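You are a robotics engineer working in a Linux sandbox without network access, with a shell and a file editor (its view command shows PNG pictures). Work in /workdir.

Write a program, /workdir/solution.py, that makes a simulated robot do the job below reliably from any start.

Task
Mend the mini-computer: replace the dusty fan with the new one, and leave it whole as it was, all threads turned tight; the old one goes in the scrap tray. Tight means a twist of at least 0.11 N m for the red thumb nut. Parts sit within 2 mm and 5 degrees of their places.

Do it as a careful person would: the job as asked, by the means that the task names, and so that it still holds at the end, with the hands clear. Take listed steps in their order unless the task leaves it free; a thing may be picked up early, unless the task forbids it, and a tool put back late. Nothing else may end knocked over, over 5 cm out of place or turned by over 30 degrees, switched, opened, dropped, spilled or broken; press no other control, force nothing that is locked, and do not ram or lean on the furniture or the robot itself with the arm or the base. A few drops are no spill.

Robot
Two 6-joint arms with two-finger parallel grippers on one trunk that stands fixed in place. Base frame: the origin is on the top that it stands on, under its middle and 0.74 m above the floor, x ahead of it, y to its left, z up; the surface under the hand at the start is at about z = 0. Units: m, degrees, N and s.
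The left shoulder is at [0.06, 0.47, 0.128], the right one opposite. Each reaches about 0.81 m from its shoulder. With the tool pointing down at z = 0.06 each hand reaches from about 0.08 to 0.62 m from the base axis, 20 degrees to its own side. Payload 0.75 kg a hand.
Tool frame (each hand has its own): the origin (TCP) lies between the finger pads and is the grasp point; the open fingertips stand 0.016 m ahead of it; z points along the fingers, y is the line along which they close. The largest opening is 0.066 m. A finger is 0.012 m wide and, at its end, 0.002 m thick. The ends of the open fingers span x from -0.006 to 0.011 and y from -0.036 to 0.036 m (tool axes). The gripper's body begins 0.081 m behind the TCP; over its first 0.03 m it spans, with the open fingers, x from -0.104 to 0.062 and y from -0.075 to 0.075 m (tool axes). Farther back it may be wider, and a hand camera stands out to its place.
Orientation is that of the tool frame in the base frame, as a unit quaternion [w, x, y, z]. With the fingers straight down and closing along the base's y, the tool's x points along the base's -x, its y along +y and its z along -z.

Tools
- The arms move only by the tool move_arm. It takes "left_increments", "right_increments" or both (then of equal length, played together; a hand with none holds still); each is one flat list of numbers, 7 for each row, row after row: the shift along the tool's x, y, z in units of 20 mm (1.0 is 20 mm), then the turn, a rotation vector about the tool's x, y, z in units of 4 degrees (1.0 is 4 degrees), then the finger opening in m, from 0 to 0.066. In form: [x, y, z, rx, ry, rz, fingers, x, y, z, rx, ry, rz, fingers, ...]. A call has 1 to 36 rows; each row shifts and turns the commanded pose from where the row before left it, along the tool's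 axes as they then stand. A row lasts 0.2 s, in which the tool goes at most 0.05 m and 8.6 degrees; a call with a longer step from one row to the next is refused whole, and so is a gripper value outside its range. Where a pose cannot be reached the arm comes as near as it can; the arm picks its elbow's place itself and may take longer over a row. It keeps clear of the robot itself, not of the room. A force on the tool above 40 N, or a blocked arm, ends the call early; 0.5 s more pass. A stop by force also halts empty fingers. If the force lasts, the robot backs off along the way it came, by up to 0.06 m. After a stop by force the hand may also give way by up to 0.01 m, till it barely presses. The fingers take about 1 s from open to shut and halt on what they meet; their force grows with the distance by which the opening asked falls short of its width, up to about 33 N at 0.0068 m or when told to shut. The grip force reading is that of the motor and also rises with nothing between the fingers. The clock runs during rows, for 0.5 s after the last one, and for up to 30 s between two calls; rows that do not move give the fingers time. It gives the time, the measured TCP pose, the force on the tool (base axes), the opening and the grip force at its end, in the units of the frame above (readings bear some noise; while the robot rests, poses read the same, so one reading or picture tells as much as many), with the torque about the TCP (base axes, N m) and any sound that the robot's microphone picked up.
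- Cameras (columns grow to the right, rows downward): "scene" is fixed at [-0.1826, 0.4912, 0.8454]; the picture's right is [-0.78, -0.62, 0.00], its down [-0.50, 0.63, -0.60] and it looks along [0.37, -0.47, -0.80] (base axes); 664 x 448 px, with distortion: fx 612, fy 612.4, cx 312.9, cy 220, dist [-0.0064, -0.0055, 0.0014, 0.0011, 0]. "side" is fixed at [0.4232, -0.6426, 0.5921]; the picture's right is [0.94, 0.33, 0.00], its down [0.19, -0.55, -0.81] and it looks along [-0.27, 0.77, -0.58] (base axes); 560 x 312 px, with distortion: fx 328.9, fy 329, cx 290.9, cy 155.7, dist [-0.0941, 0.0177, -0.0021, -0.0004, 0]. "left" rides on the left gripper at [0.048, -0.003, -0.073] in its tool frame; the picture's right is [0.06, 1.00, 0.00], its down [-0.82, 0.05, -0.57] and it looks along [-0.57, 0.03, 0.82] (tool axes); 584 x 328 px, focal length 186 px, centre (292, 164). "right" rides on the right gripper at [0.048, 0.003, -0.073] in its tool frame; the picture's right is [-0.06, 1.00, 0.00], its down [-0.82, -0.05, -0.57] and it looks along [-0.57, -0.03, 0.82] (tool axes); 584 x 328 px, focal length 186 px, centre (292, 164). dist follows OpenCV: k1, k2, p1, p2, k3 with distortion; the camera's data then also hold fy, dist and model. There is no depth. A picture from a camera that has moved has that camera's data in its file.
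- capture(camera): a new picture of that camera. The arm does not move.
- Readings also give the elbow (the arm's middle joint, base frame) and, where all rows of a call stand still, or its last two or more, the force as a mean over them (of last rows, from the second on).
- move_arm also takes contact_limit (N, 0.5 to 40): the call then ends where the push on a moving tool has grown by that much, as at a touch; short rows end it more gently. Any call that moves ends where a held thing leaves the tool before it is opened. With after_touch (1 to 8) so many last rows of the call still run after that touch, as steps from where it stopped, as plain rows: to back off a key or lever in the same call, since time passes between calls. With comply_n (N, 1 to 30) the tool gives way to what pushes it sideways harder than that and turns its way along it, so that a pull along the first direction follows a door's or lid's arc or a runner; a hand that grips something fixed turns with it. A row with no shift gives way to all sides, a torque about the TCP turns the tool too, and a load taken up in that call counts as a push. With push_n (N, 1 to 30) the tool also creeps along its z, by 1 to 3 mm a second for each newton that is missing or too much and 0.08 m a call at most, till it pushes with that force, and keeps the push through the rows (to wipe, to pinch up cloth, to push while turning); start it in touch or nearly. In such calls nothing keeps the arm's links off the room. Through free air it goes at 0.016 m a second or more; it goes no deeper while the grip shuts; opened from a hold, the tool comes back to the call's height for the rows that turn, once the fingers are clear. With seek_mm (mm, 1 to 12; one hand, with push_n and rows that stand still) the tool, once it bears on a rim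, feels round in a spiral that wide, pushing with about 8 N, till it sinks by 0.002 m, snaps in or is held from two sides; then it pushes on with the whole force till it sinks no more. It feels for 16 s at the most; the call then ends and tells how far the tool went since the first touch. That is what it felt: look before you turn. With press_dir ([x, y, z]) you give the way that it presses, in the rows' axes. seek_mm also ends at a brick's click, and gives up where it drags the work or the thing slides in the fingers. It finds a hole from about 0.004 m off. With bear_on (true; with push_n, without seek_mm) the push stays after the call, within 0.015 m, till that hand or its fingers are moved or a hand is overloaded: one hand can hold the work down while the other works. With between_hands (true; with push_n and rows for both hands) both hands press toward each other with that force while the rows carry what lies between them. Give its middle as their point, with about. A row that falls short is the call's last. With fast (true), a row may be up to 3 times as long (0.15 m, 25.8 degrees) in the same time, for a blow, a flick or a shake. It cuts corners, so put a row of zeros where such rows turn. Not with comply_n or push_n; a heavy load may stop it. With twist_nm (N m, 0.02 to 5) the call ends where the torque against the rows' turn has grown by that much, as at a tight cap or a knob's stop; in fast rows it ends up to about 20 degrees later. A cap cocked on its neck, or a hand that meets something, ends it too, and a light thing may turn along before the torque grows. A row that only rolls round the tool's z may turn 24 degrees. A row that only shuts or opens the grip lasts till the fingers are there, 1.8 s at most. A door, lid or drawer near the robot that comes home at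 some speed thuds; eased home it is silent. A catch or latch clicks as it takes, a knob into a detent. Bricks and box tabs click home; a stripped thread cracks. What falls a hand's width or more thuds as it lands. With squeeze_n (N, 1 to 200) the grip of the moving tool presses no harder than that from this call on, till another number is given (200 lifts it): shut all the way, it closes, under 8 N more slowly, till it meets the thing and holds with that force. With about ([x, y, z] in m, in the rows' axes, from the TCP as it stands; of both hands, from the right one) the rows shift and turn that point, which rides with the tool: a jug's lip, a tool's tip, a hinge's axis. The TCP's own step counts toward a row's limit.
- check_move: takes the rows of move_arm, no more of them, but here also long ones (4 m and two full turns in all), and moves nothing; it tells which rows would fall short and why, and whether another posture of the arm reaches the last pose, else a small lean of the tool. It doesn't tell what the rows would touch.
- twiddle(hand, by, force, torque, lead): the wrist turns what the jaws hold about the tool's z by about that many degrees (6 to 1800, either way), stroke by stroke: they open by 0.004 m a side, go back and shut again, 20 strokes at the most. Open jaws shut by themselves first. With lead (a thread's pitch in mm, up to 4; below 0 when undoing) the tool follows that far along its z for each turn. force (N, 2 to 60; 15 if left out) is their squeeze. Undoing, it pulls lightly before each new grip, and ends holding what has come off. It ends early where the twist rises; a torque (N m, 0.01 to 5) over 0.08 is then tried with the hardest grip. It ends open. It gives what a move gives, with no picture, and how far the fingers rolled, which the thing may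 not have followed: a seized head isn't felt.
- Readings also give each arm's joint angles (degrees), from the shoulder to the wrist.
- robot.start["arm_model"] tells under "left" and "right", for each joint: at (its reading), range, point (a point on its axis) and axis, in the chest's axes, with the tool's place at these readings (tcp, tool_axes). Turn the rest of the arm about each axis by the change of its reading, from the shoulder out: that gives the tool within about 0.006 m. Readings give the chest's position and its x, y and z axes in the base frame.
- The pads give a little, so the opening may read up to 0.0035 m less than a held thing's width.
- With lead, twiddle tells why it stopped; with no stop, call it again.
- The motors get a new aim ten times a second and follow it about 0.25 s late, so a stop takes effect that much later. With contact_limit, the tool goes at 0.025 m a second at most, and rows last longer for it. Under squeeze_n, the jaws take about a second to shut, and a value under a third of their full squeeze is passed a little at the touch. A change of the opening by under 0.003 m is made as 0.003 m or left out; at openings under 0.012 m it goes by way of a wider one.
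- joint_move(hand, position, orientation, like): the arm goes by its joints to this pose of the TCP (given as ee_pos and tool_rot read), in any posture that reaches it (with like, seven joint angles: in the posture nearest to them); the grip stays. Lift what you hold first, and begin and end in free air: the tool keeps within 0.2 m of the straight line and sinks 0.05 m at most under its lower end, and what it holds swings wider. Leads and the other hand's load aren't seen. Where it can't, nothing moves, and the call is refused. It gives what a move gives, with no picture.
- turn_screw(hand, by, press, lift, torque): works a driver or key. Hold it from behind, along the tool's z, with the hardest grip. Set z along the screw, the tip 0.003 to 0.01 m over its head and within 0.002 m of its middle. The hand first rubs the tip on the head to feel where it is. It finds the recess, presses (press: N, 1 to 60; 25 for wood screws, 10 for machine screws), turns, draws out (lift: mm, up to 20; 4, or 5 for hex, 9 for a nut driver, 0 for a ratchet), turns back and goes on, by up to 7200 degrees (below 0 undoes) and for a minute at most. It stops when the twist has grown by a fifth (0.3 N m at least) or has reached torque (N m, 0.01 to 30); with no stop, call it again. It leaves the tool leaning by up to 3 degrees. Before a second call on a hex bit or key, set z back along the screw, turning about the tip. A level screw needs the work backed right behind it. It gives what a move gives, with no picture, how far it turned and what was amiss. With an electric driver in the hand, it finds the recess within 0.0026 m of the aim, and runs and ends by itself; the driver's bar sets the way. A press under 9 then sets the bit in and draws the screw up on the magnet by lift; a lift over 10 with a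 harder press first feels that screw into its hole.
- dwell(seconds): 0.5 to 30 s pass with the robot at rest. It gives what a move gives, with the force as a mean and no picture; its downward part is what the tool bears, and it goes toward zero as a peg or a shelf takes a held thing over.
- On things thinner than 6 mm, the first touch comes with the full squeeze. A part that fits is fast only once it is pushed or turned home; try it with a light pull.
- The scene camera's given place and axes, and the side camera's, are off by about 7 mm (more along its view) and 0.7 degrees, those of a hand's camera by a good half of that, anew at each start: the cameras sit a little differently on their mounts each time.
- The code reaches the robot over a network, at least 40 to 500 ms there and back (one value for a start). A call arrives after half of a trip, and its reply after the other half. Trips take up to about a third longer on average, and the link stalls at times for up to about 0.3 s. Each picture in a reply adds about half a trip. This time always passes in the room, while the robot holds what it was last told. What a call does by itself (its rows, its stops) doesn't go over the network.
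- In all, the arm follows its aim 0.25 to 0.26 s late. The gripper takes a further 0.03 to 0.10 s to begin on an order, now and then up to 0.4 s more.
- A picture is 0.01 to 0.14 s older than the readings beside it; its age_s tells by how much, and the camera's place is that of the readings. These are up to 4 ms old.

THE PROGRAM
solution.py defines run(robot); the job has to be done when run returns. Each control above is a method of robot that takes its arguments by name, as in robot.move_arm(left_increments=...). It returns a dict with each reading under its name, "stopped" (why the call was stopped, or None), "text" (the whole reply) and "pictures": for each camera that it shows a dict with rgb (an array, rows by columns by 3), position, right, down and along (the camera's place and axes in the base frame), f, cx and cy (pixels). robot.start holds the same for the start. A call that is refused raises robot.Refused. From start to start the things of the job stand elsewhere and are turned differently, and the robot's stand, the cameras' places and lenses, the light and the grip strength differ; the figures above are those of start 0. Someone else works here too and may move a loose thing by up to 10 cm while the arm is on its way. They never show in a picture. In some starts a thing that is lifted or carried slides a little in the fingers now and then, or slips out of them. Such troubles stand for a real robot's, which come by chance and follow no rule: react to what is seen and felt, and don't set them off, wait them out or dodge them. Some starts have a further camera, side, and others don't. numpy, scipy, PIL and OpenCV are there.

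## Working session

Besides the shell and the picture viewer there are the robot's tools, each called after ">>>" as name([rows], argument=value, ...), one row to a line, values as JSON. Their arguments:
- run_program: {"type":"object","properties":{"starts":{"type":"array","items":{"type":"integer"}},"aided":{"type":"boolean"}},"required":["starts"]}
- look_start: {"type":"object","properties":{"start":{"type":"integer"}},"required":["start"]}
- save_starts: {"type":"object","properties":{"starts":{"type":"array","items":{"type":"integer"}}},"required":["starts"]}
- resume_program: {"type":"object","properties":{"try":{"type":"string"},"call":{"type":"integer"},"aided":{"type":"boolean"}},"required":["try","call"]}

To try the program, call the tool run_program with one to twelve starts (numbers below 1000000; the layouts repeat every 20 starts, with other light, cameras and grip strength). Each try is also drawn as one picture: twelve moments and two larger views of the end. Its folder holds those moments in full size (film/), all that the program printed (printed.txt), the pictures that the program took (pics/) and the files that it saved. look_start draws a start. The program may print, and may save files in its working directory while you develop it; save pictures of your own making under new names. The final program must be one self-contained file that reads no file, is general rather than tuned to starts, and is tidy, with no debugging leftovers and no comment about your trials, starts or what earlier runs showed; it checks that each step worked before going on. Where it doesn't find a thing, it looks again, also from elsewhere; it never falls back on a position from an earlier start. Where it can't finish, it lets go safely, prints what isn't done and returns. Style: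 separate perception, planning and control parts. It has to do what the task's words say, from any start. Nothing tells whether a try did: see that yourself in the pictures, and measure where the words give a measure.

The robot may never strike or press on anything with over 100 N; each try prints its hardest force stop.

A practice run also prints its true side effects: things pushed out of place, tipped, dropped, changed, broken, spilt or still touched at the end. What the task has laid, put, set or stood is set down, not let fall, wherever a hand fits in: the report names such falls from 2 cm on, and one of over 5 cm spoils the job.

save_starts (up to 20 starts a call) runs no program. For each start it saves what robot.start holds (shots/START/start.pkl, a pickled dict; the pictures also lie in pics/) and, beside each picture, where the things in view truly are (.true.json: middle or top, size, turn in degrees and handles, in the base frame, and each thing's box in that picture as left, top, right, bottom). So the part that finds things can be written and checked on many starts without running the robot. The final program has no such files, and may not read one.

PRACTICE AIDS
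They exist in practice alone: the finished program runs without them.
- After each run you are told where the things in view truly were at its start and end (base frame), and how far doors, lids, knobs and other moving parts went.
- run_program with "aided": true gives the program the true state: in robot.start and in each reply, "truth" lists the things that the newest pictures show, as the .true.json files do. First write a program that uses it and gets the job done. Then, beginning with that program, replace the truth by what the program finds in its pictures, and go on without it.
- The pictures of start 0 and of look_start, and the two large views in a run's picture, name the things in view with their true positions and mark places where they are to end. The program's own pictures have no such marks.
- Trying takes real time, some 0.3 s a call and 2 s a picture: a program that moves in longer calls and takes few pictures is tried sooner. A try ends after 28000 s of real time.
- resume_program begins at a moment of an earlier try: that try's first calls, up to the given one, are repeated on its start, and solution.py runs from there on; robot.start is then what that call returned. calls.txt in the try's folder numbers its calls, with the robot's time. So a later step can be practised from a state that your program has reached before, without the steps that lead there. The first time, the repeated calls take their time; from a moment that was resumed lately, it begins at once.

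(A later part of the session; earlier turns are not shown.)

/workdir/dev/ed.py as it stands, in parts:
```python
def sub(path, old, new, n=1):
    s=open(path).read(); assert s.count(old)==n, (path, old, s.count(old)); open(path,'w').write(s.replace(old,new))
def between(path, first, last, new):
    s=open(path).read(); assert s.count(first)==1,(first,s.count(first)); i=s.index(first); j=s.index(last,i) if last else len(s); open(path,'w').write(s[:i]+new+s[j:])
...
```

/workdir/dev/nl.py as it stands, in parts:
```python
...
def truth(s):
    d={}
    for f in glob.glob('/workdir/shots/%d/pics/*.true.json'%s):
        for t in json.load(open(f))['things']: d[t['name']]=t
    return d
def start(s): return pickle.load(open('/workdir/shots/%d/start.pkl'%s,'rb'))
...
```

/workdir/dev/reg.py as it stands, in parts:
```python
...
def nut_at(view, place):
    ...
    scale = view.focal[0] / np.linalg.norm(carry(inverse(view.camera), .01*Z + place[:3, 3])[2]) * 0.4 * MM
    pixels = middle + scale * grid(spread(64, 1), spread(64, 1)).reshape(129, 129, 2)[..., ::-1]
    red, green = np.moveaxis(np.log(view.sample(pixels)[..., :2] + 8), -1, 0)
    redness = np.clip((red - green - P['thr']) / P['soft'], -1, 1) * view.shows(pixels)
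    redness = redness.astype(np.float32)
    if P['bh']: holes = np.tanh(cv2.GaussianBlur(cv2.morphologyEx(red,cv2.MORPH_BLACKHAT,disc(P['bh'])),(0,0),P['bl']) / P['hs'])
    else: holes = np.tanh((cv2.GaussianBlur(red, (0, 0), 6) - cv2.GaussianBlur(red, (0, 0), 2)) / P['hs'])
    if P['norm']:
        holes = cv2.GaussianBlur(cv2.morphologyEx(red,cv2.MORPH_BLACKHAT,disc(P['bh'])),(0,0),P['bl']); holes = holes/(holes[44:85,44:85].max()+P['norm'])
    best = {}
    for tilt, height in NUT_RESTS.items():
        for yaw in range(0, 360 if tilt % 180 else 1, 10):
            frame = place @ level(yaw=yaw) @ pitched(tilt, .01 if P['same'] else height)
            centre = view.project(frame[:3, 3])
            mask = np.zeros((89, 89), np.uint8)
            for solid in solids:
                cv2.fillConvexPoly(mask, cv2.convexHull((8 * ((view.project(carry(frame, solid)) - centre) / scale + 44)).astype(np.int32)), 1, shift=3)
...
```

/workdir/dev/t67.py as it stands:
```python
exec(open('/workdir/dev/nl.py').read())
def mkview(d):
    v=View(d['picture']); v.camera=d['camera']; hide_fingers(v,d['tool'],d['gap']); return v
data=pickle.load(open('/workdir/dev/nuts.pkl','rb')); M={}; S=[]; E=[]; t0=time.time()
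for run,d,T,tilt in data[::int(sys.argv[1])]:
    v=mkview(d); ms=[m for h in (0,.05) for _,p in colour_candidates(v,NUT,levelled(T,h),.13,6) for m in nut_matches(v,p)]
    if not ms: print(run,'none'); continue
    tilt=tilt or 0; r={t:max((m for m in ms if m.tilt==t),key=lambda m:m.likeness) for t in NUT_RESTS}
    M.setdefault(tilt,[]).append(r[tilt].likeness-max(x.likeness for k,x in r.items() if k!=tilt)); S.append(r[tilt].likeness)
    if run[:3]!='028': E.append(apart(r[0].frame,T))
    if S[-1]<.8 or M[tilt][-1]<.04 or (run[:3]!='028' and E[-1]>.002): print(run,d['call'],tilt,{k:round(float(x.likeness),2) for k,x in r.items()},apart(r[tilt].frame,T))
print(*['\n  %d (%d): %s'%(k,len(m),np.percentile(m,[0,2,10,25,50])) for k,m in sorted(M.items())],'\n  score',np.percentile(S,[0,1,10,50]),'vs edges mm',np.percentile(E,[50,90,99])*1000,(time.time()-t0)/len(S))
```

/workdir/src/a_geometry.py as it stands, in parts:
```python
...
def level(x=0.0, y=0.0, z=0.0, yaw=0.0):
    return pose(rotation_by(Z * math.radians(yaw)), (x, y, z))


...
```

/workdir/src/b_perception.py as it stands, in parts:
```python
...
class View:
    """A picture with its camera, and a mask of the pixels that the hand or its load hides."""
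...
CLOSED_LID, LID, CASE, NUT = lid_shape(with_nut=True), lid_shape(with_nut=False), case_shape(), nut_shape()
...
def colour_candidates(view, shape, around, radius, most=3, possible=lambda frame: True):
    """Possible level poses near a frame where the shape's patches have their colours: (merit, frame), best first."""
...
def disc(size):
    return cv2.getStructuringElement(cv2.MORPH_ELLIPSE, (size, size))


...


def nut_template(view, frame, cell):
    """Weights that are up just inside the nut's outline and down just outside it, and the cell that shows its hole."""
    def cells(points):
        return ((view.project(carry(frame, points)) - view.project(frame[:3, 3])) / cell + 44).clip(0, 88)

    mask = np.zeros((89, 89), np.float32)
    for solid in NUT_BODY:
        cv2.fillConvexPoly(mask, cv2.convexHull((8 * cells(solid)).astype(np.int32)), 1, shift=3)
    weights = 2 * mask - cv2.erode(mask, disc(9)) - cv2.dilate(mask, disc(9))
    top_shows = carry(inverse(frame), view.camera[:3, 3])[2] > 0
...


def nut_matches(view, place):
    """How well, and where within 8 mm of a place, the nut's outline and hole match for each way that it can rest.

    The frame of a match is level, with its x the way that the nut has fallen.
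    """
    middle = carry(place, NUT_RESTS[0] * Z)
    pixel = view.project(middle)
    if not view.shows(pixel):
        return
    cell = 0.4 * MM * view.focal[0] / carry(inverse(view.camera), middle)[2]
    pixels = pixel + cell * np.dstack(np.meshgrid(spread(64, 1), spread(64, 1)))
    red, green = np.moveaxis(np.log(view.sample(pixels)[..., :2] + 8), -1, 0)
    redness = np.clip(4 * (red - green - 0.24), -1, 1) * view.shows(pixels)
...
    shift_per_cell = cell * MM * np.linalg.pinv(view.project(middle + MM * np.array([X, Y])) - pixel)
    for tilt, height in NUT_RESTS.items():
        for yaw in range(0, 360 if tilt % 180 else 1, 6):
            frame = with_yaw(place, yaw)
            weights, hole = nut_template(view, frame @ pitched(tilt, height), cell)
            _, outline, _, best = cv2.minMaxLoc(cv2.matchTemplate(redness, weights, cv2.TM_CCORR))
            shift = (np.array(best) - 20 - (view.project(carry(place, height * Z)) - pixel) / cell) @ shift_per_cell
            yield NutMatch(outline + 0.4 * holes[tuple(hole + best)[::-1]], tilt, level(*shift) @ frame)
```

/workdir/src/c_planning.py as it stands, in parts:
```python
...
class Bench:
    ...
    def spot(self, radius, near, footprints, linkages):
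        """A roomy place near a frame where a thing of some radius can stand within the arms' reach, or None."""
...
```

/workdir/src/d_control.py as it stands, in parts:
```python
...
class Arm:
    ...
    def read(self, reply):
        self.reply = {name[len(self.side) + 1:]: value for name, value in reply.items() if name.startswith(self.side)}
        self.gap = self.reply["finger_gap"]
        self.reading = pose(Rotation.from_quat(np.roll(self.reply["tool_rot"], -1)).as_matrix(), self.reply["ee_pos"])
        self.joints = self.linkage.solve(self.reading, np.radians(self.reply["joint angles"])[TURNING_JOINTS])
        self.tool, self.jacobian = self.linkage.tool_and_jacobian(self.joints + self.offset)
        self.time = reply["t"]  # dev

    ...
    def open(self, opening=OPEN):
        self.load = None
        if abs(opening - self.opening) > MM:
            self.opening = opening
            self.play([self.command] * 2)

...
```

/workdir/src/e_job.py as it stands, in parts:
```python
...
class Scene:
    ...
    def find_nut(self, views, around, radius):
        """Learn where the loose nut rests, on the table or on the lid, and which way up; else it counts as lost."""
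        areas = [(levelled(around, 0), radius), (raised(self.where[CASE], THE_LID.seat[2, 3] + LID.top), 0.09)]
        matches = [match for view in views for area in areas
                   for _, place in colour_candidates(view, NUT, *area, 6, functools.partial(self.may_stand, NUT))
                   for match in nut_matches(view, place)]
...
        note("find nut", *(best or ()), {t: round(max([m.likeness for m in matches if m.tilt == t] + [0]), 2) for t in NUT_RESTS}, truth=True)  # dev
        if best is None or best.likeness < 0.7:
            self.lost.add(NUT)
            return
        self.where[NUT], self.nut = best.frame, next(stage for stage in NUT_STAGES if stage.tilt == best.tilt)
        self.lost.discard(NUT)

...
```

```bash
cd /workdir && python3 - <<'EOF'
exec(open('/workdir/dev/ed.py').read())
between(B,"    holes = cv2.GaussianBlur(cv2.morphologyEx(red","    shift_per_cell",'''    holes = dark_spots(red)
''')
sub(B,'''def nut_template(''','''def dark_spots(brightness):
    """A map that peaks sharply, at nearly 1, in the middle of each small dark spot."""
    depth = cv2.GaussianBlur(cv2.morphologyEx(brightness, cv2.MORPH_BLACKHAT, disc(15)), (0, 0), 2.5)
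    deepest = cv2.dilate(depth, np.ones((41, 41))) + 1e-6
    return (depth / deepest) ** 5 * deepest / (deepest + 0.2)


def nut_template(''')
sub(B,"5.4 if top_shows","5.2 if top_shows")
sub(E,"match.likeness + 0.03 *","match.likeness + 0.05 *")
EOF
sed -n '/^# Perception: the loose thumb nut/,$p' src/b_perception.py
cat > dev/t69.py <<'EOF'
import os; os.environ['OMP_NUM_THREADS']=os.environ['OPENBLAS_NUM_THREADS']='1'
exec(open('/workdir/dev/nl.py').read()); cv2.setNumThreads(1)
# far-range search: true against false scores, in fixed cameras (nut on the closed lid) 
for s in range(20):
    st=start(s); T=truth(s); nut=np.array(T['red thumb nut']['centre']); tray=next(np.array(t['centre']) for n,t in T.items() if 'scrap' in n); line=''
    for name in ('scene','side'):
        if name not in st['pictures']: continue
        v=View(st['pictures'][name])
        true=max([m.likeness for _,p in colour_candidates(v,NUT,level(*nut[:2],.05),.03,3) for m in nut_matches(v,p)]+[0])
        false=max([m.likeness for _,p in colour_candidates(v,NUT,level(*tray[:2]),.12,6) for m in nut_matches(v,p)]+[0])
        line+=' %s true %.2f tray %.2f |'%(name,true,false)
    print(s,line,flush=True)
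EOF
python3 dev/t69.py > /tmp/a.txt & sed -i 's/M\[tilt\]\[-1\]<.05/M[tilt][-1]<.04/; s/round(x.likeness,2)/round(float(x.likeness),2)/' dev/t67.py; OMP_NUM_THREADS=1 python3 dev/t67.py 1; wait; cat /tmp/a.txt
```

```text
# Perception: the loose thumb nut, which may have fallen over
# ---------------------------------------------------------------------------------------------------------------------

# The nut is a knurled wheel on a narrow foot. It can stand, lean on its wheel, lie on its side or be upside down;
# for each of these tilts, the height of the wheel's middle. Its body is given from that middle.
NUT_RESTS = {0: 10 * MM, 38: 10.7 * MM, 90: 9.8 * MM, 180: 6 * MM}
NUT_BODY = [np.vstack([ring(radius, 24) + z * Z for z in ends]) * MM
            for radius, ends in ((9.6, (-5.5, 5.5)), (4.5, (-10, 0)))]
NutMatch = namedtuple("NutMatch", "likeness tilt frame")


def disc(size):
    return cv2.getStructuringElement(cv2.MORPH_ELLIPSE, (size, size))


def dark_spots(brightness):
    """A map that peaks sharply, at nearly 1, in the middle of each small dark spot."""
    depth = cv2.GaussianBlur(cv2.morphologyEx(brightness, cv2.MORPH_BLACKHAT, disc(15)), (0, 0), 2.5)
    deepest = cv2.dilate(depth, np.ones((41, 41))) + 1e-6
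    return (depth / deepest) ** 5 * deepest / (deepest + 0.2)


def nut_template(view, frame, cell):
    """Weights that are up just inside the nut's outline and down just outside it, and the cell that shows its hole."""
    def cells(points):
        return ((view.project(carry(frame, points)) - view.project(frame[:3, 3])) / cell + 44).clip(0, 88)

    mask = np.zeros((89, 89), np.float32)
    for solid in NUT_BODY:
        cv2.fillConvexPoly(mask, cv2.convexHull((8 * cells(solid)).astype(np.int32)), 1, shift=3)
    weights = 2 * mask - cv2.erode(mask, disc(9)) - cv2.dilate(mask, disc(9))
    top_shows = carry(inverse(frame), view.camera[:3, 3])[2] > 0
    return weights / max(abs(weights).sum(), 1), cells(Z * (5.2 if top_shows else -9.3) * MM).round().astype(int)


def nut_matches(view, place):
    """How well, and where within 8 mm of a place, the nut's outline and hole match for each way that it can rest.

    The frame of a match is level, with its x the way that the nut has fallen.
    """
    middle = carry(place, NUT_RESTS[0] * Z)
    pixel = view.project(middle)
    if not view.shows(pixel):
        return
    cell = 0.4 * MM * view.focal[0] / carry(inverse(view.camera), middle)[2]
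    pixels = pixel + cell * np.dstack(np.meshgrid(spread(64, 1), spread(64, 1)))
    red, green = np.moveaxis(np.log(view.sample(pixels)[..., :2] + 8), -1, 0)
    redness = np.clip(4 * (red - green - 0.24), -1, 1) * view.shows(pixels)
    holes = dark_spots(red)
    shift_per_cell = cell * MM * np.linalg.pinv(view.project(middle + MM * np.array([X, Y])) - pixel)
    for tilt, height in NUT_RESTS.items():
        for yaw in range(0, 360 if tilt % 180 else 1, 6):
            frame = with_yaw(place, yaw)
            weights, hole = nut_template(view, frame @ pitched(tilt, height), cell)
            _, outline, _, best = cv2.minMaxLoc(cv2.matchTemplate(redness, weights, cv2.TM_CCORR))
            shift = (np.array(best) - 20 - (view.project(carry(place, height * Z)) - pixel) / cell) @ shift_per_cell
            yield NutMatch(outline + 0.4 * holes[tuple(hole + best)[::-1]], tilt, level(*shift) @ frame)
023_start5 79 0 {0: 1.1, 38: 0.73, 90: 0.62, 180: 0.77} 0.0037182809065408155
023_start5 247 0 {0: 1.04, 38: 0.72, 90: 0.61, 180: 0.77} 0.0028561585142971133
023_start5 249 0 {0: 1.12, 38: 0.75, 90: 0.68, 180: 0.8} 0.004092886782832791
023_start8 323 0 {0: 1.08, 38: 0.77, 90: 0.63, 180: 0.78} 0.003851735295465755
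025_start20 275 0 {0: 1.0, 38: 0.71, 90: 0.58, 180: 1.02} 0.0006185522285422011
025_start37 269 0 {0: 1.04, 38: 0.76, 90: 0.68, 180: 1.03} 0.0003583129382808685
027_start36 278 0 {0: 1.05, 38: 0.72, 90: 0.65, 180: 1.06} 0.00012641207721612196
028_start45 79 0 {0: 0.67, 38: 0.57, 90: 0.46, 180: 0.49} 0.011928725815650661
028_start49 none
028_start49 97 90 {0: 0.5, 38: 0.51, 90: 0.72, 180: 0.49} 0.004659373514673514
028_start49 99 90 {0: 0.55, 38: 0.58, 90: 0.76, 180: 0.55} 0.004912104906769953
028_start51 84 90 {0: 0.49, 38: 0.51, 90: 0.62, 180: 0.51} 0.0055160951321439125
028_start51 87 90 {0: 0.49, 38: 0.48, 90: 0.77, 180: 0.5} 0.006543265938610669
028_start51 92 90 {0: 0.51, 38: 0.52, 90: 0.78, 180: 0.52} 0.006076943070263005
028_start51 95 90 {0: 0.51, 38: 0.58, 90: 0.77, 180: 0.53} 0.0068392487609525415
037_start74 303 0 {0: 0.73, 38: 0.39, 90: 0.43, 180: 0.43} 0.0008152477690771707
037_start82 296 0 {0: 0.78, 38: 0.39, 90: 0.45, 180: 0.47} 0.00022767996621663724
037_start87 258 0 {0: 0.9, 38: 0.66, 90: 0.51, 180: 0.87} 0.00029222718948034894

  0 (254): [-0.02  0.08  0.14  0.2   0.26] 
  90 (7): [0.11 0.12 0.15 0.19 0.21] 
  180 (12): [0.13 0.14 0.15 0.16 0.18] 
  score [0.62 0.73 0.96 1.07] vs edges mm [0.39 0.63 3.33] 1.341253406398899Traceback (most recent call last):
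  File "/workdir/dev/t69.py", line 5, in <module>
    st=start(s); T=truth(s); nut=np.array(T['red thumb nut']['centre']); tray=next(np.array(t['centre']) for n,t in T.items() if 'scrap' in n); line=''
                                                                              ~~~~^^^^^^^^^^^^^^^^^^^^^^^^^^^^^^^^^^^^^^^^^^^^^^^^^^^^^^^^^^^^
  File "/workdir/dev/t69.py", line 5, in <genexpr>
    st=start(s); T=truth(s); nut=np.array(T['red thumb nut']['centre']); tray=next(np.array(t['centre']) for n,t in T.items() if 'scrap' in n); line=''
                                                                                            ~^^^^^^^^^^
KeyError: 'centre'
```

```bash
cd /workdir && md5sum solution.py final_041.py && wc -l src/*.py src_041/*.py && cat dev/t69.py && cat dev/nl.py && cat dev/build.py
```

```text
484494c8a68dd49dbfdf112d98ea3ff1  solution.py
484494c8a68dd49dbfdf112d98ea3ff1  final_041.py
   122 src/a_geometry.py
   494 src/b_perception.py
   270 src/c_planning.py
   289 src/d_control.py
   571 src/e_job.py
   117 src_041/a_geometry.py
   433 src_041/b_perception.py
   250 src_041/c_planning.py
   287 src_041/d_control.py
   538 src_041/e_job.py
  3371 total
import os; os.environ['OMP_NUM_THREADS']=os.environ['OPENBLAS_NUM_THREADS']='1'
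exec(open('/workdir/dev/nl.py').read()); cv2.setNumThreads(1)
# far-range search: true against false scores, in fixed cameras (nut on the closed lid) 
for s in range(20):
    st=start(s); T=truth(s); nut=np.array(T['red thumb nut']['centre']); tray=next(np.array(t['centre']) for n,t in T.items() if 'scrap' in n); line=''
    for name in ('scene','side'):
        if name not in st['pictures']: continue
        v=View(st['pictures'][name])
        true=max([m.likeness for _,p in colour_candidates(v,NUT,level(*nut[:2],.05),.03,3) for m in nut_matches(v,p)]+[0])
        false=max([m.likeness for _,p in colour_candidates(v,NUT,level(*tray[:2]),.12,6) for m in nut_matches(v,p)]+[0])
        line+=' %s true %.2f tray %.2f |'%(name,true,false)
    print(s,line,flush=True)
import pickle,json,glob,sys,time
exec(open('/workdir/src/a_geometry.py').read()+open('/workdir/src/b_perception.py').read()+open('/workdir/src/c_planning.py').read())
np.set_printoptions(precision=2, suppress=True, linewidth=200)
def truth(s):
    d={}
    for f in glob.glob('/workdir/shots/%d/pics/*.true.json'%s):
        for t in json.load(open(f))['things']: d[t['name']]=t
    return d
def start(s): return pickle.load(open('/workdir/shots/%d/start.pkl'%s,'rb'))
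def q2R(q): return Rotation.from_quat([q[1], q[2], q[3], q[0]]).as_matrix()
def oldviews(run):
    out=[]
    for l in pickle.load(open('/workdir/runs/%s/log.pkl'%run,'rb')):
        if l[0]=='capture' and 'view' in l[3]:
            v=View(l[3]['pictures'][l[1]]); d=l[3]['view']; v.camera=d['T']; v.tool=d['tool']; v.gap=d['gap']; v.mount=d['mount']; hide_fingers(v,v.tool,v.gap); v.truth={t['name']:t for t in l[3].get('truth',[])}; out.append(v)
    return out
def big(v,sc=3,mask=False):
    im=(255*(v.image[...,2::-1]/255)**.75)
    if mask: im[v.hidden>0]=im[v.hidden>0]*.7+(0,0,60)
    return cv2.resize(im.astype(np.uint8),None,fx=sc,fy=sc,interpolation=cv2.INTER_CUBIC)
def draw(v,shape,T,im=None,sc=3):
    if im is None: im=big(v,sc)
    E=visible_edges(v,shape,T); px,n=edge_pixels(v,E,T); t,f=nearest_steps(v,px,n,E.weights,1.5); good=f&(abs(((t-px)*n).sum(1))<.8); sh=v.shows(px)
    for u,g,s in zip((px+.5)*sc-.5,good,sh):
        if abs(u).max()<5000 and s: cv2.circle(im,tuple(np.round(u*8).astype(int)),9,(0,255,0) if g else (255,0,255),-1,cv2.LINE_AA,3)
    return im
def crop(im,v,P,r,size,sc=3):
    c=np.round(v.project(np.array(P,float))*sc).astype(int).clip(0,np.array(im.shape[1::-1])); r=int(r*sc)
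    return cv2.resize(cv2.copyMakeBorder(im,r,r,r,r,0)[c[1]:c[1]+2*r,c[0]:c[0]+2*r],(size,size),interpolation=cv2.INTER_AREA)
def sheet(ims,n,path='/workdir/pics/z.png'):
    ims=list(ims)
    while len(ims)%n: ims.append(ims[0]*0)
    cv2.imwrite(path,np.vstack([np.hstack(ims[i:i+n]) for i in range(0,len(ims),n)]))
def label(im,t): cv2.putText(im,t,(3,13),0,.45,(0,255,255),1,cv2.LINE_AA); return im
def fmt(T): return 'none' if T is None else '%s %s'%(T[:3,3]*1000,np.degrees(rotation_vector(T)))
def views(run):
    out=[]
    for d in pickle.load(open('/workdir/runs/%s/views.pkl'%run,'rb')):
        v=View(d['picture']); v.camera=d['camera']; v.d=d; v.tool=d['tool']; v.gap=d['gap']; v.mount=d['mount']; hide_fingers(v,v.tool,v.gap)
        v.truth={t['name']:t for t in d['truth']}; v.load=d['load']
        if v.load:
            sh={s.name:s for s in (LID,NUT,NEW_FAN,OLD_FAN)}[v.load[0]]; v.hide(v.project(sh.corners(v.tool@v.load[1])))
        out.append(v)
    return out
import re
def logged(run,name):
    """(view index, share, frame) of the logged sightings"""
    out=[]
    for l in open('/workdir/runs/%s/out.txt'%run):
        m=re.search(r'see %s ([\d.]+) \d+ <(\S+) (\S+) (\S+) y(\S+) t(\S+),(\S+)> v(\d+)'%name,l)
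        if m:
            s,x,y,z,yaw,a,b,i=map(float,m.groups()); out.append((int(i),s,pose(rotation_by(np.radians([a,b,0])),np.array([x,y,z])*MM)@level(yaw=yaw)))
    return out
"""build.py final | dev [experiment.py]"""
import sys,glob,re
src=''.join(open(f).read().rstrip('\n')+'\n\n\n' for f in sorted(glob.glob('/workdir/src/*.py'))).rstrip('\n')+'\n'
if sys.argv[1]=='final': src=''.join(l for l in src.splitlines(True) if not l.rstrip().endswith('# dev'))
else: src+=open('/workdir/dev/hooks.py').read()+''.join(open(f).read() for f in sys.argv[2:])
compile(src,'solution.py','exec'); open('/workdir/solution.py','w').write(src); print(len(src.splitlines()),'lines')
```

```bash
cd /workdir && cat src/e_job.py
```

```text
# ---------------------------------------------------------------------------------------------------------------------
# The job
# ---------------------------------------------------------------------------------------------------------------------

LOOSE, LEANING = Slack(15 * MM, (5, 5, 10)), Slack((15 * MM, 15 * MM, 10 * MM), (12, 12, 15))
STANDING = Slack((20 * MM, 20 * MM, MM), (1, 1, 20))
ON_STUD, ON_PINS = Slack((0.1 * MM, 0.1 * MM, 4 * MM), 0.3), Slack(0.3 * MM, 0.3)
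STROKE = 320
NUT_HOME, NUT_NEARLY_HOME, NUT_NEARLY_OFF = 0.0502, 0.0515, 0.0524
FELT_TWIST, PROOF_TWIST = 0.085, 0.16
IN_REACH, MOVED_AT_MOST = 5, 0.13


class Scene:
    """What is known of the things on the table, and the means to learn more."""

    def __init__(self, robot):
        self.robot = robot
        self.bench = Bench()
        self.arms = [Arm(robot, side, self.bench) for side in ("left", "right")]
        self.out = list(self.arms)
        self.where, self.lost = {}, {CASE, NEW_FAN, SCRAP_TRAY}
        self.fitted = {THE_NUT, THE_LID, THE_OLD_FAN}
        self.nut, self.close_up = THE_NUT, None

    def use(self, arm):
        """Take the other arms out of the way."""
        for other in self.out:
            if other is not arm:
                other.fly(other.linkage.upright(level(0.31, 0.42 * other.sign), 0.20))
        self.out = [arm] if arm else []

    def look_of(self, shape):
        """The shape that a thing shows now, and its pose in the thing's frame; the computer's depends on its state."""
        if shape is CASE and THE_LID in self.fitted:
            return CLOSED_LID if THE_NUT in self.fitted else LID, THE_LID.seat
        return shape, np.eye(4)

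    def overviews(self):
        """Pictures of the table, batch by batch: from the fixed cameras, then from the hands as they look round."""
        self.use(None)
        yield [View(self.robot.capture(camera=name)["pictures"][name]) for name in fixed_cameras(self.robot)]
        for x, y in ((0.25, 0.15), (0.12, 0.22)):
            for arm in self.arms:
                self.use(arm)
                for roll in (0, 120, -120):
                    arm.fly(arm.linkage.upright(level(x, y * arm.sign), 0.22, roll))
                    yield [arm.look()]

    def may_stand(self, shape, frame):
        return self.bench.elbow_room(frame[:3, 3]) > -0.7 * shape.size[0]

    def search_in(self, views, shape):
        if shape is NUT:
            self.find_nut(views, TABLE_MIDDLE, TABLE_RADIUS)
            return
        seen, seat = self.look_of(shape)
        leans = shape in (NEW_FAN, OLD_FAN)
        frame = search(views, seen, 0.006 if leans else seat[2, 3], LEANING if leans else STANDING,
                       functools.partial(self.may_stand, shape))
        note("spot", shape.name, frame)  # dev
        if frame is not None:
            self.where[shape] = frame if leans else levelled(frame, 0)
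            self.lost.discard(shape)

    def find_nut(self, views, around, radius):
        """Learn where the loose nut rests, on the table or on the lid, and which way up; else it counts as lost."""
        areas = [(levelled(around, 0), radius), (raised(self.where[CASE], THE_LID.seat[2, 3] + LID.top), 0.09)]
        matches = [match for view in views for area in areas
                   for _, place in colour_candidates(view, NUT, *area, 6, functools.partial(self.may_stand, NUT))
                   for match in nut_matches(view, place)]
        best = max(matches, key=lambda match: match.likeness + 0.05 * (match.tilt == self.nut.tilt), default=None)
        note("find nut", *(best or ()), {t: round(max([m.likeness for m in matches if m.tilt == t] + [0]), 2) for t in NUT_RESTS}, truth=True)  # dev
        if best is None or best.likeness < 0.7:
            self.lost.add(NUT)
            return
        self.where[NUT], self.nut = best.frame, next(stage for stage in NUT_STAGES if stage.tilt == best.tilt)
        self.lost.discard(NUT)

    def place_of(self, shape):
        """Where a thing was last seen; a lost one is looked for."""
        batches = self.overviews()
        while shape in self.lost:
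            views = next(batches, None)
            if views is None:
                raise Setback(f"the {shape.name} is nowhere to be seen")
            self.search_in(views, shape)
        return self.where[shape]

    def footprints(self, but=None):
        return [shape.corners(frame) for shape, frame in self.where.items() if shape is not but]

    def pose_of(self, part):
        return self.place_of(CASE) @ part.seat if part in self.fitted else self.place_of(part.shape)

    def sight(self, arm, shape, slack):
        """A thing's pose in a new picture from a hand, which is kept as a close-up in the thing's own frame."""
        seen, seat = self.look_of(shape)
        view = arm.look()
        found = locate(view, seen, self.where[shape] @ seat, slack, MOVED_AT_MOST)
        note("see", seen.name, round(found.share, 2), found.count, found.frame, truth=view)  # dev
        if found.share < 0.8 * seen.clear:
            self.lost.add(shape)
            raise Setback(f"the {shape.name} is not where it was")
        self.where[shape] = found.frame @ inverse(seat)
        self.close_up = view.placed(inverse(self.where[shape]) @ view.camera)
        return self.where[shape]

    def see_computer(self, arm):
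        self.where[CASE] = levelled(arm.learn_level(self.sight(arm, CASE, LOOSE)), 0)
        return self.where[CASE]

    def see(self, arm, part):
        if part in self.fitted:
            return self.see_computer(arm) @ part.seat
        if part.shape is not NUT:
            return self.sight(arm, part.shape, LEANING)
        self.find_nut([arm.look()], self.where[NUT], MOVED_AT_MOST)
        if NUT in self.lost:
            raise Setback("the thumb nut is not where it was")
        if self.nut is not part:
            raise Setback(f"the thumb nut rests at a tilt of {self.nut.tilt} degrees")
        return self.where[NUT]

    def see_nut_on_stud(self, arm):
        """The height, in the computer, of the nut on its stud."""
        case = self.see_computer(arm)
        found = fit_slid(self.close_up, NUT, THE_NUT.seat, ON_STUD, grid([0], [0], (-2, -4, 0)) * MM)
        note("nut", round(found.share, 2), found.frame)  # dev
        if found.share < 0.4:
            self.fitted.discard(THE_NUT)
            self.where[NUT] = case @ THE_NUT.seat
            raise Setback("the thumb nut is not on its stud")
        return found.frame[2, 3]


class Handler(Scene):
    """Picks parts up, sets them down and fits them into the computer."""

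    def __init__(self, robot):
        super().__init__(robot)
        self.calibrated, self.obstructed = [], []

    # Choosing hands, grips and spots

    def comfort(self, arm, goal):
        """Rates a tool pose; from IN_REACH up, the arm can work there.

        It is best well within reach, with the gripper away from other things, the wrist unwound, the fingers level
        with each other (beside a leaning part, not on what it leans on), and unlike any that was obstructed.
        """
        looks = [(frame, *self.look_of(shape)) for shape, frame in self.where.items()]
        crowding = max(0.0, 0.02 - self.bench.elbow_room(carry(goal, GRIPPER_BODY)).min())
        crowding += 2.5 * max(0.0, *(0.01 - room_beside(seen, frame @ seat, goal) for frame, seen, seat in looks))
        roll = abs(arm.linkage.roll(goal))
        failures = sum(apart(goal, other) < 0.06 and abs(goal[:3, 1] @ other[:3, 1]) > 0.7 for other in self.obstructed)
        ease = min(arm.linkage.ease(goal), arm.linkage.ease(raised(goal, 0.06)))
        rating = min(ease, 35) - 400 * crowding - 0.03 * roll - 150 * abs(goal[2, 1]) - 40 * failures
        return ease if ease < IN_REACH else max(rating, IN_REACH + 1 + rating / 500)

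    def best_pose(self, arm, part, grip, frame, in_case):
        """Of the equal poses of a part, the one that is best to grip, as (comfort, pose)."""
        poses = part.variants(frame)[::2 if in_case and part.shape.symmetry == 90 else 1]
        return max(((self.comfort(arm, place @ grip), place) for place in poses), key=lambda entry: entry[0])

    def hand_for(self, part, goal=None, in_case=False):
        """The arm and grip that can take a part to its goal; if there is none, the other arm first passes it on."""
        options = [(arm, grip) for grip in part.grips for arm in self.arms]
        for _ in range(2):
            frame = self.pose_of(part)
            here = np.array([self.best_pose(arm, part, grip, frame, part in self.fitted)[0] for arm, grip in options])
            here[here.argmax()] = max(here.max(), IN_REACH)
            there = here if goal is None else np.array([self.best_pose(arm, part, grip, goal, in_case)[0]
                                                        for arm, grip in options])
            both = np.minimum(here, there)
            note("hand for", part.shape.name, here, there)  # dev
            if both.max() >= IN_REACH:
                liking = [6 * (arm in self.out) + 15 * (grip is part.grips[0]) for arm, grip in options]
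                return options[np.where(both >= IN_REACH, both + liking, 0).argmax()]
            (giver, grip), (taker, _) = options[here.argmax()], options[there.argmax()]
            if giver is taker:
                return options[both.argmax()]
            self.pick_up(giver, part, grip)
            self.set_aside(giver, taker)
        raise Setback(f"no hand can take the {part.shape.name} where it belongs")

    def spot_for(self, shape, near, arms):
        """A free place for a thing; the place where the lid will go is kept free while it is still on."""
        footprints = self.footprints(but=shape)
        radius, linkages = max(np.linalg.norm(shape.size[:2]) / 2, 0.04), [arm.linkage for arm in arms]
        spot = self.bench.spot(radius, near, footprints, linkages)
        if shape is LID or THE_LID not in self.fitted:
            return spot
        kept = self.spot_for(LID, self.where[CASE], self.hand_for(THE_LID)[:1])
        if kept is None:
            return spot
        beside = self.bench.spot(radius, near, footprints + [carry(kept, ring(0.1, 16))], linkages)
        return spot if beside is None else beside

    # Picking up and setting down

    def call_on(self, arm):
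        """Bring an arm into play; the first time it learns its own error from the computer."""
        if arm not in self.calibrated:
            case = self.place_of(CASE)
            self.use(arm)
            self.calibrated.append(arm)
            arm.fly(arm.linkage.vantage(arm.linkage.upright(case, 0.15), case, 10))
            self.see_computer(arm)
        self.use(arm)

    def close_in(self, arm, part, grip):
        """Come down on a part, looking again at each stage, till the open fingers stand beside it; gives its pose."""
        before = self.best_pose(arm, part, grip, self.pose_of(part), part in self.fitted)[1]
        arm.fly(arm.linkage.vantage(raised(before @ grip, 0.10), before, 0))
        comfort, frame = self.best_pose(arm, part, grip, self.see(arm, part), part in self.fitted)
        if comfort < IN_REACH and apart(before, frame) > 0.01:
            raise Setback(f"the {part.shape.name} lies out of the {arm.side} arm's reach")
        for standoff in (0.05, 0.025):
            arm.fly(arm.linkage.vantage(frame @ grip @ level(z=-standoff), frame, 0), NEAR)
            before, frame = frame, part.nearest_variant(self.see(arm, part), frame)
            if apart(before, frame) > standoff / 3 or abs(turn_between(before, frame)) > 25:
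                raise Setback(f"the {part.shape.name} has moved")
        arm.open(part.opening)
        arm.go(frame @ grip @ level(z=-0.02), NEAR._replace(height=0.01), pace=0.006)
        arm.go(frame @ grip, FINE, pace=0.006)
        if (arm.tool - frame @ grip)[2, 3] > 4.5 * MM:
            raise Setback(f"the fingers do not get down beside the {part.shape.name}")
        return frame

    def pick_up(self, arm, part, grip):
        self.pose_of(part)
        self.call_on(arm)
        arm.open()
        try:
            frame = self.close_in(arm, part, grip)
            arm.grasp(part, part.squeeze)
        except Setback:
            self.obstructed.append(arm.goal)
            raise
        self.take(arm, part, inverse(arm.tool) @ frame)

    def take(self, arm, part, held):
        self.where[part.shape] = arm.tool @ held
        self.fitted.discard(part)
        arm.load = Load(part, held)
        arm.lift_clear()
        arm.look()

    def fetch(self, part, goal=None):
        arm, grip = self.hand_for(part, goal)
        self.pick_up(arm, part, grip)
        return arm

    def let_go(self, arm):
        part, held = arm.load
        arm.relax()
        self.where[part.shape] = arm.tool @ held
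        arm.open(min(Arm.OPEN, part.width + 0.014))
        arm.lift(0.03)

    def set_down(self, arm, place):
        """Lower the load till the table or a tray bears it, let go, and look whether it stands there."""
        part = arm.load.part
        arm.fly(raised(place @ inverse(arm.load.frame), 0.045))
        arm.look()
        goal = place @ inverse(arm.load.frame)
        arm.go(raised(goal, 0.010), NEAR, pace=0.008)
        arm.sink(goal[2, 3] - part.overrun, lean=0.8)
        if arm.tool[2, 3] > goal[2, 3] + 0.007:
            self.bench.bare[tuple(self.bench.cells(carry(place, ring(0.02, 8))).T)] = False
            raise Setback(f"something lies where the {part.shape.name} was to go")
        self.let_go(arm)
        self.where[part.shape] = levelled(self.where[part.shape], place[2, 3])
        return self.see(arm, part)

    def set_aside(self, arm, taker=None):
        """Put the load on the bare table, within the reach of the arm that is to take it up again."""
        part, held = arm.load
        spot = self.spot_for(part.shape, arm.tool, {arm, taker or arm})
        note("spot for", part.shape.name, spot)  # dev
        if spot is None:
            raise Setback(f"there is no room to put the {part.shape.name} down")
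        tools = [with_yaw(spot, yaw) @ inverse(held) for yaw in range(0, 360, 20)]
        tool = max(tools, key=lambda tool: self.comfort(arm, tool) - 0.05 * abs(turn_between(tool, arm.tool)))
        self.set_down(arm, tool @ held)

    # Fitting

    def bring(self, part):
        """Fetch a part and hold it just above its pins or stud; gives the arm and the seat in the computer's frame."""
        if apart(self.pose_of(part), self.place_of(CASE)) < 0.06 + part.shape.size[0] / 2:
            self.set_aside(self.fetch(part))
        arm, grip = self.hand_for(part, self.place_of(CASE) @ part.seat, in_case=True)
        self.call_on(arm)
        case = self.place_of(CASE)
        seat = self.best_pose(arm, part, grip, case @ part.seat, in_case=True)[1]
        if part is THE_NUT:
            seat = arm.linkage.upright(seat, grip[2, 3], -STROKE / 2) @ inverse(grip)
        seat = inverse(case) @ seat
        for height, tolerance in ((0.06, ROUGH), (0.025, NEAR), (0.015, NEAR)):
            arm.fly(raised(self.where[CASE] @ seat @ grip, height), tolerance)
            self.see_computer(arm)
        self.pick_up(arm, part, grip)
        for height, tolerance in ((0.035, ROUGH), (0.02, NEAR), (0.005, NEAR)):
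            self.hover(arm, seat, height, tolerance)
        return arm, seat

    def hover(self, arm, seat, height, tolerance):
        """Hold the load some way above its pins or stud, and look; once more if it has slid in the fingers.

        The lid hides the computer, and goes by the look that was taken beforehand.
        """
        for _ in range(3):
            (part, held), case = arm.load, self.where[CASE]
            arm.fly(raised(case @ seat @ inverse(held), part.entry + height), tolerance)
            if part is THE_LID:
                arm.look()
            elif apart(self.see_computer(arm), case) > 3 * MM + height / 2:
                raise Setback("the computer has moved")
            if np.linalg.norm((arm.load.frame - held)[:3, 3]) < 2 * MM:
                return

    def lower_into_place(self, arm, seat):
        """Thread the load onto its pins or stud from just above them, and lower it to its seat."""
        part, held = arm.load
        load, seat = arm.tool @ held, self.where[CASE] @ seat
        turn = turn_between(seat, load) if part.shape.symmetry else 0.0
        arm.aim(carry(load, part.guide), carry(raised(seat, part.entry), part.guide), turn)
        seated = arm.tool[2, 3] + seat[2, 3] - (arm.tool @ held)[2, 3]
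        note("seated at", seated / MM)  # dev
        for radius in (1.5 * MM, 2.5 * MM, 3.5 * MM, None):
            if arm.sink(seated + max(part.entry - 4 * MM, 1.5 * MM)):
                break
            if radius is None:
                raise Setback(f"the {part.shape.name} did not go on")
            arm.stir(radius)
        for radius in (MM, 2 * MM, None):
            arm.sink(seated - part.overrun / 3, straight=True)
            if arm.tool[2, 3] < seated + 1.5 * MM or radius is None:
                break
            arm.stir(radius)
        note("placed", inverse(self.where[CASE]) @ arm.tool @ held)  # dev
        if arm.tool[2, 3] > seated + 2.2 * MM:
            raise Setback(f"the {part.shape.name} does not go down to its seat")

    def check_seat(self, part, found):
        """Count a part as fitted if this pose, in the computer's frame, is its seat."""
        error = inverse(part.nearest_variant(part.seat, found)) @ found
        note("sits", part.shape.name, error)  # dev
        askew = max(tilt_of(error), abs(yaw_of(error)))
        if np.linalg.norm(error[:2, 3]) > 3 * MM or error[2, 3] > 1.8 * MM or askew > 3:
            raise Setback(f"the {part.shape.name} does not sit properly")
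        self.fitted.add(part)

    # The thumb nut

    def right_nut(self):
        """Stand the loose nut up, stage by stage, if it has fallen over."""
        for fallen, righted in zip(NUT_STAGES, NUT_STAGES[1:]):
            if self.nut is fallen:
                arm = self.fetch(fallen)
                arm.load = Load(righted, inverse(nut_grip(righted.tilt, RIGHTING_PITCH)))
                self.set_aside(arm)

    def reach_nut(self, roll):
        """Bring the better placed hand above the nut on its stud, with the wrist rolled to an angle."""
        nut = self.pose_of(THE_NUT)
        comforts = {arm: self.comfort(arm, arm.linkage.upright(nut, 0.02)) for arm in self.arms}
        arm = max(self.arms, key=lambda arm: comforts[arm] + 10 * (arm in self.out and comforts[arm] >= IN_REACH))
        self.call_on(arm)
        if apart(arm.tool, self.pose_of(THE_NUT)) > 3 * MM:
            arm.fly(arm.linkage.upright(self.pose_of(THE_NUT), 0.07))
            arm.roll(roll - arm.rolled())
            for height in (0.06, 0.042):
                arm.fly(arm.above(self.see(arm, THE_NUT), height), NEAR)
        return arm

    def grip_nut(self, arm, roll, squeeze):
        """Take hold of the nut, with the wrist rolled to an angle and on the stud's axis; gives the nut's height."""
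        arm.open(THE_NUT.opening)
        arm.roll(roll - arm.rolled())
        height = self.see_nut_on_stud(arm)
        nut = self.where[CASE] @ level(x=THE_NUT.seat[0, 3], z=height)
        if apart(nut, arm.tool) > 6 * MM:
            raise Setback("the computer has moved")
        arm.go(arm.above(nut, THE_NUT.grips[0][2, 3]), FINE, pace=0.012)
        arm.grasp(THE_NUT, squeeze)
        return height

    def unscrew(self):
        """Turn the nut till it has been near the end of its thread for three strokes running, and lift it off."""
        arm, height, near_end = self.reach_nut(STROKE / 2), 0.0, 0
        for _ in range(14):
            height = self.grip_nut(arm, STROKE / 2, THE_NUT.squeeze if height < NUT_HOME or near_end == 2 else 15)
            arm.roll(-STROKE)
            near_end = near_end + 1 if height > NUT_NEARLY_OFF else 0
            if near_end == 3:
                break
        else:
            raise Setback("the thumb nut does not come undone")
        gripped, case = arm.tool, self.where[CASE]
        held = inverse(gripped) @ case @ THE_NUT.seat
        arm.lift(0.012)
        arm.load = Load(THE_NUT, held)
        try:
            nut = inverse(self.sight(arm, CASE, LOOSE)) @ arm.tool @ arm.load.frame
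        finally:
            held, arm.load, self.where[CASE] = arm.load.frame, None, case
        note("lifted", nut)  # dev
        if nut[2, 3] < THE_NUT.seat[2, 3] + 3 * MM:
            arm.go(gripped, NEAR, pace=0.004)
            raise Setback("the thumb nut is still on its thread")
        self.take(arm, THE_NUT, held)
        return arm

    def recover(self):
        """Get to a safe state with empty hands, from which any step can start anew."""
        for arm in self.out:
            if arm.load and arm.holds(arm.load.part):
                arm.lift_clear()
                self.place_of(CASE)
                self.use(arm)
                self.set_aside(arm)
            fallen = arm.load
            if fallen:
                self.where[fallen.part.shape] = levelled(arm.tool @ fallen.frame, 0.012)
            arm.relax()
            arm.open()
            arm.retreat()
            if fallen:
                self.see(arm, fallen.part)


class Job(Handler):
    """The steps of the repair. Each one checks its own result and can be started anew after a setback."""

    def survey(self):
        first = [View(self.robot.start["pictures"][name]) for name in fixed_cameras(self.robot)]
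        for views in self.overviews():
            for view in first + views:
                self.bench.add(view)
            self.bench.find_tall_things(self.footprints())
            for shape in list(self.lost):
                self.search_in(first + views, shape)
            self.bench.find_tall_things(self.footprints())
            first = []
            if not self.lost and self.spot_for(LID, self.where[CASE], self.hand_for(THE_LID)[:1]) is not None:
                return
        if self.lost:
            raise Setback("not found: " + ", ".join(shape.name for shape in self.lost))

    def lay_new_fan_ready(self):
        self.hand_for(THE_NEW_FAN, self.place_of(CASE) @ THE_NEW_FAN.seat, in_case=True)

    def take_nut_off(self):
        self.right_nut()
        self.set_aside(self.unscrew() if THE_NUT in self.fitted else self.fetch(THE_NUT))

    def take_lid_off(self):
        self.set_aside(self.fetch(THE_LID))

    def scrap_old_fan(self):
        part = THE_OLD_FAN
        arm = self.fetch(part, self.place_of(SCRAP_TRAY))
        for height in (0.10, 0.08):
            place = self.best_pose(arm, part, part.grips[0], self.where[SCRAP_TRAY] @ level(z=height, yaw=90), True)[1]
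            arm.fly(place @ part.grips[0] @ level(x=0.02))
            self.where[SCRAP_TRAY] = levelled(self.sight(arm, SCRAP_TRAY, STANDING), 0)
        fan = self.set_down(arm, part.nearest_variant(raised(self.where[SCRAP_TRAY], 0.003), place))
        note("in tray", inverse(self.where[SCRAP_TRAY]) @ fan)  # dev
        if apart(fan, self.where[SCRAP_TRAY]) > 0.025 or tilt_of(fan) > 10:
            raise Setback("the dusty fan does not lie in the scrap tray")

    def fit_new_fan(self):
        arm, seat = self.bring(THE_NEW_FAN)
        self.lower_into_place(arm, seat)
        self.let_go(arm)
        self.see_computer(arm)
        found = fit_edges(self.close_up, NEW_FAN, seat, ON_PINS, reaches=(2, 1.5))
        note("on pins", found.share, found.frame)  # dev
        if found.share < 0.48:
            raise Setback("the new fan is not on its pins")
        self.check_seat(THE_NEW_FAN, found.frame)

    def put_lid_on(self):
        arm, seat = self.bring(THE_LID)
        self.lower_into_place(arm, seat)
        self.let_go(arm)
        self.check_seat(THE_LID, inverse(self.where[CASE]) @ self.see(arm, THE_LID))

    def put_nut_on(self):
        self.right_nut()
        arm, seat = self.bring(THE_NUT)
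        self.lower_into_place(arm, seat)
        arm.relax()
        arm.roll(STROKE)
        try:
            nut = inverse(self.see_computer(arm)) @ arm.tool @ arm.load.frame
            self.check_seat(THE_NUT, levelled(nut, nut[2, 3]))
        except Setback:
            arm.roll(-STROKE)
            raise
        arm.open(THE_NUT.opening)
        del self.where[NUT]
        self.see_nut_on_stud(arm)

    def tighten_nut(self):
        """Run the nut down till the twist rises, then wring it, a little harder each time, till it proves tight."""
        if THE_NUT not in self.fitted:
            self.put_nut_on()
        arm = self.reach_nut(-STROKE / 2)
        arm.roll(-STROKE / 2 - arm.rolled())
        idle, squeeze, resists = [arm.roll(6) for _ in range(8)], 25, False
        for _ in range(20):
            near_home = self.grip_nut(arm, -STROKE / 2, squeeze) < NUT_NEARLY_HOME
            if near_home and resists:
                twists = np.sort([arm.roll(6) for _ in range(7)]) - np.median(idle)
                note("twist", twists[-2], "idle", np.median(idle))  # dev
                if twists[-2] > PROOF_TWIST:
                    return
                resists = np.median(twists) > FELT_TWIST
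                squeeze += 5 * resists
            else:
                resists = arm.roll_till_it_resists(STROKE, 20 if near_home else 80, FELT_TWIST, idle)
        raise Setback("the thumb nut does not get tight")

    def withdraw(self):
        self.recover()
        self.use(None)

    def steps(self):
        return [self.survey, self.lay_new_fan_ready, self.take_nut_off, self.take_lid_off, self.scrap_old_fan,
                self.fit_new_fan, self.put_lid_on, self.put_nut_on, self.tighten_nut, self.withdraw]

    def attempt(self, step):
        for count in range(12):
            try:
                if count:
                    self.recover()
                step()
                return True
            except (Setback, self.robot.Refused) as setback:
                note("SETBACK", setback)  # dev
                checkpoint(self, f"setback{_STATE['calls']}")  # dev
                print(f"{step.__name__}: {setback}")
        return False

    def give_up(self):
        """Set down what is still held, where it is if need be, and take the hands away."""
        with contextlib.suppress(Setback, self.robot.Refused):
            self.recover()
        for arm in self.arms:
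            with contextlib.suppress(Setback, self.robot.Refused):
                if arm.load:
                    arm.sink(0.015, straight=True)
                    self.let_go(arm)
        with contextlib.suppress(Setback, self.robot.Refused):
            self.withdraw()


def run(robot):
    job = Job(robot)
    steps = job.steps()
    for step in steps:
        checkpoint(job, step.__name__)  # dev
        if not job.attempt(step):
            job.give_up()
            print("Not done:", ", ".join(undone.__name__.replace("_", " ") for undone in steps[steps.index(step):]))
            return
    print("Done: the new fan is in, the lid is on, the thumb nut is tight and the dusty fan is in the scrap tray.")
```

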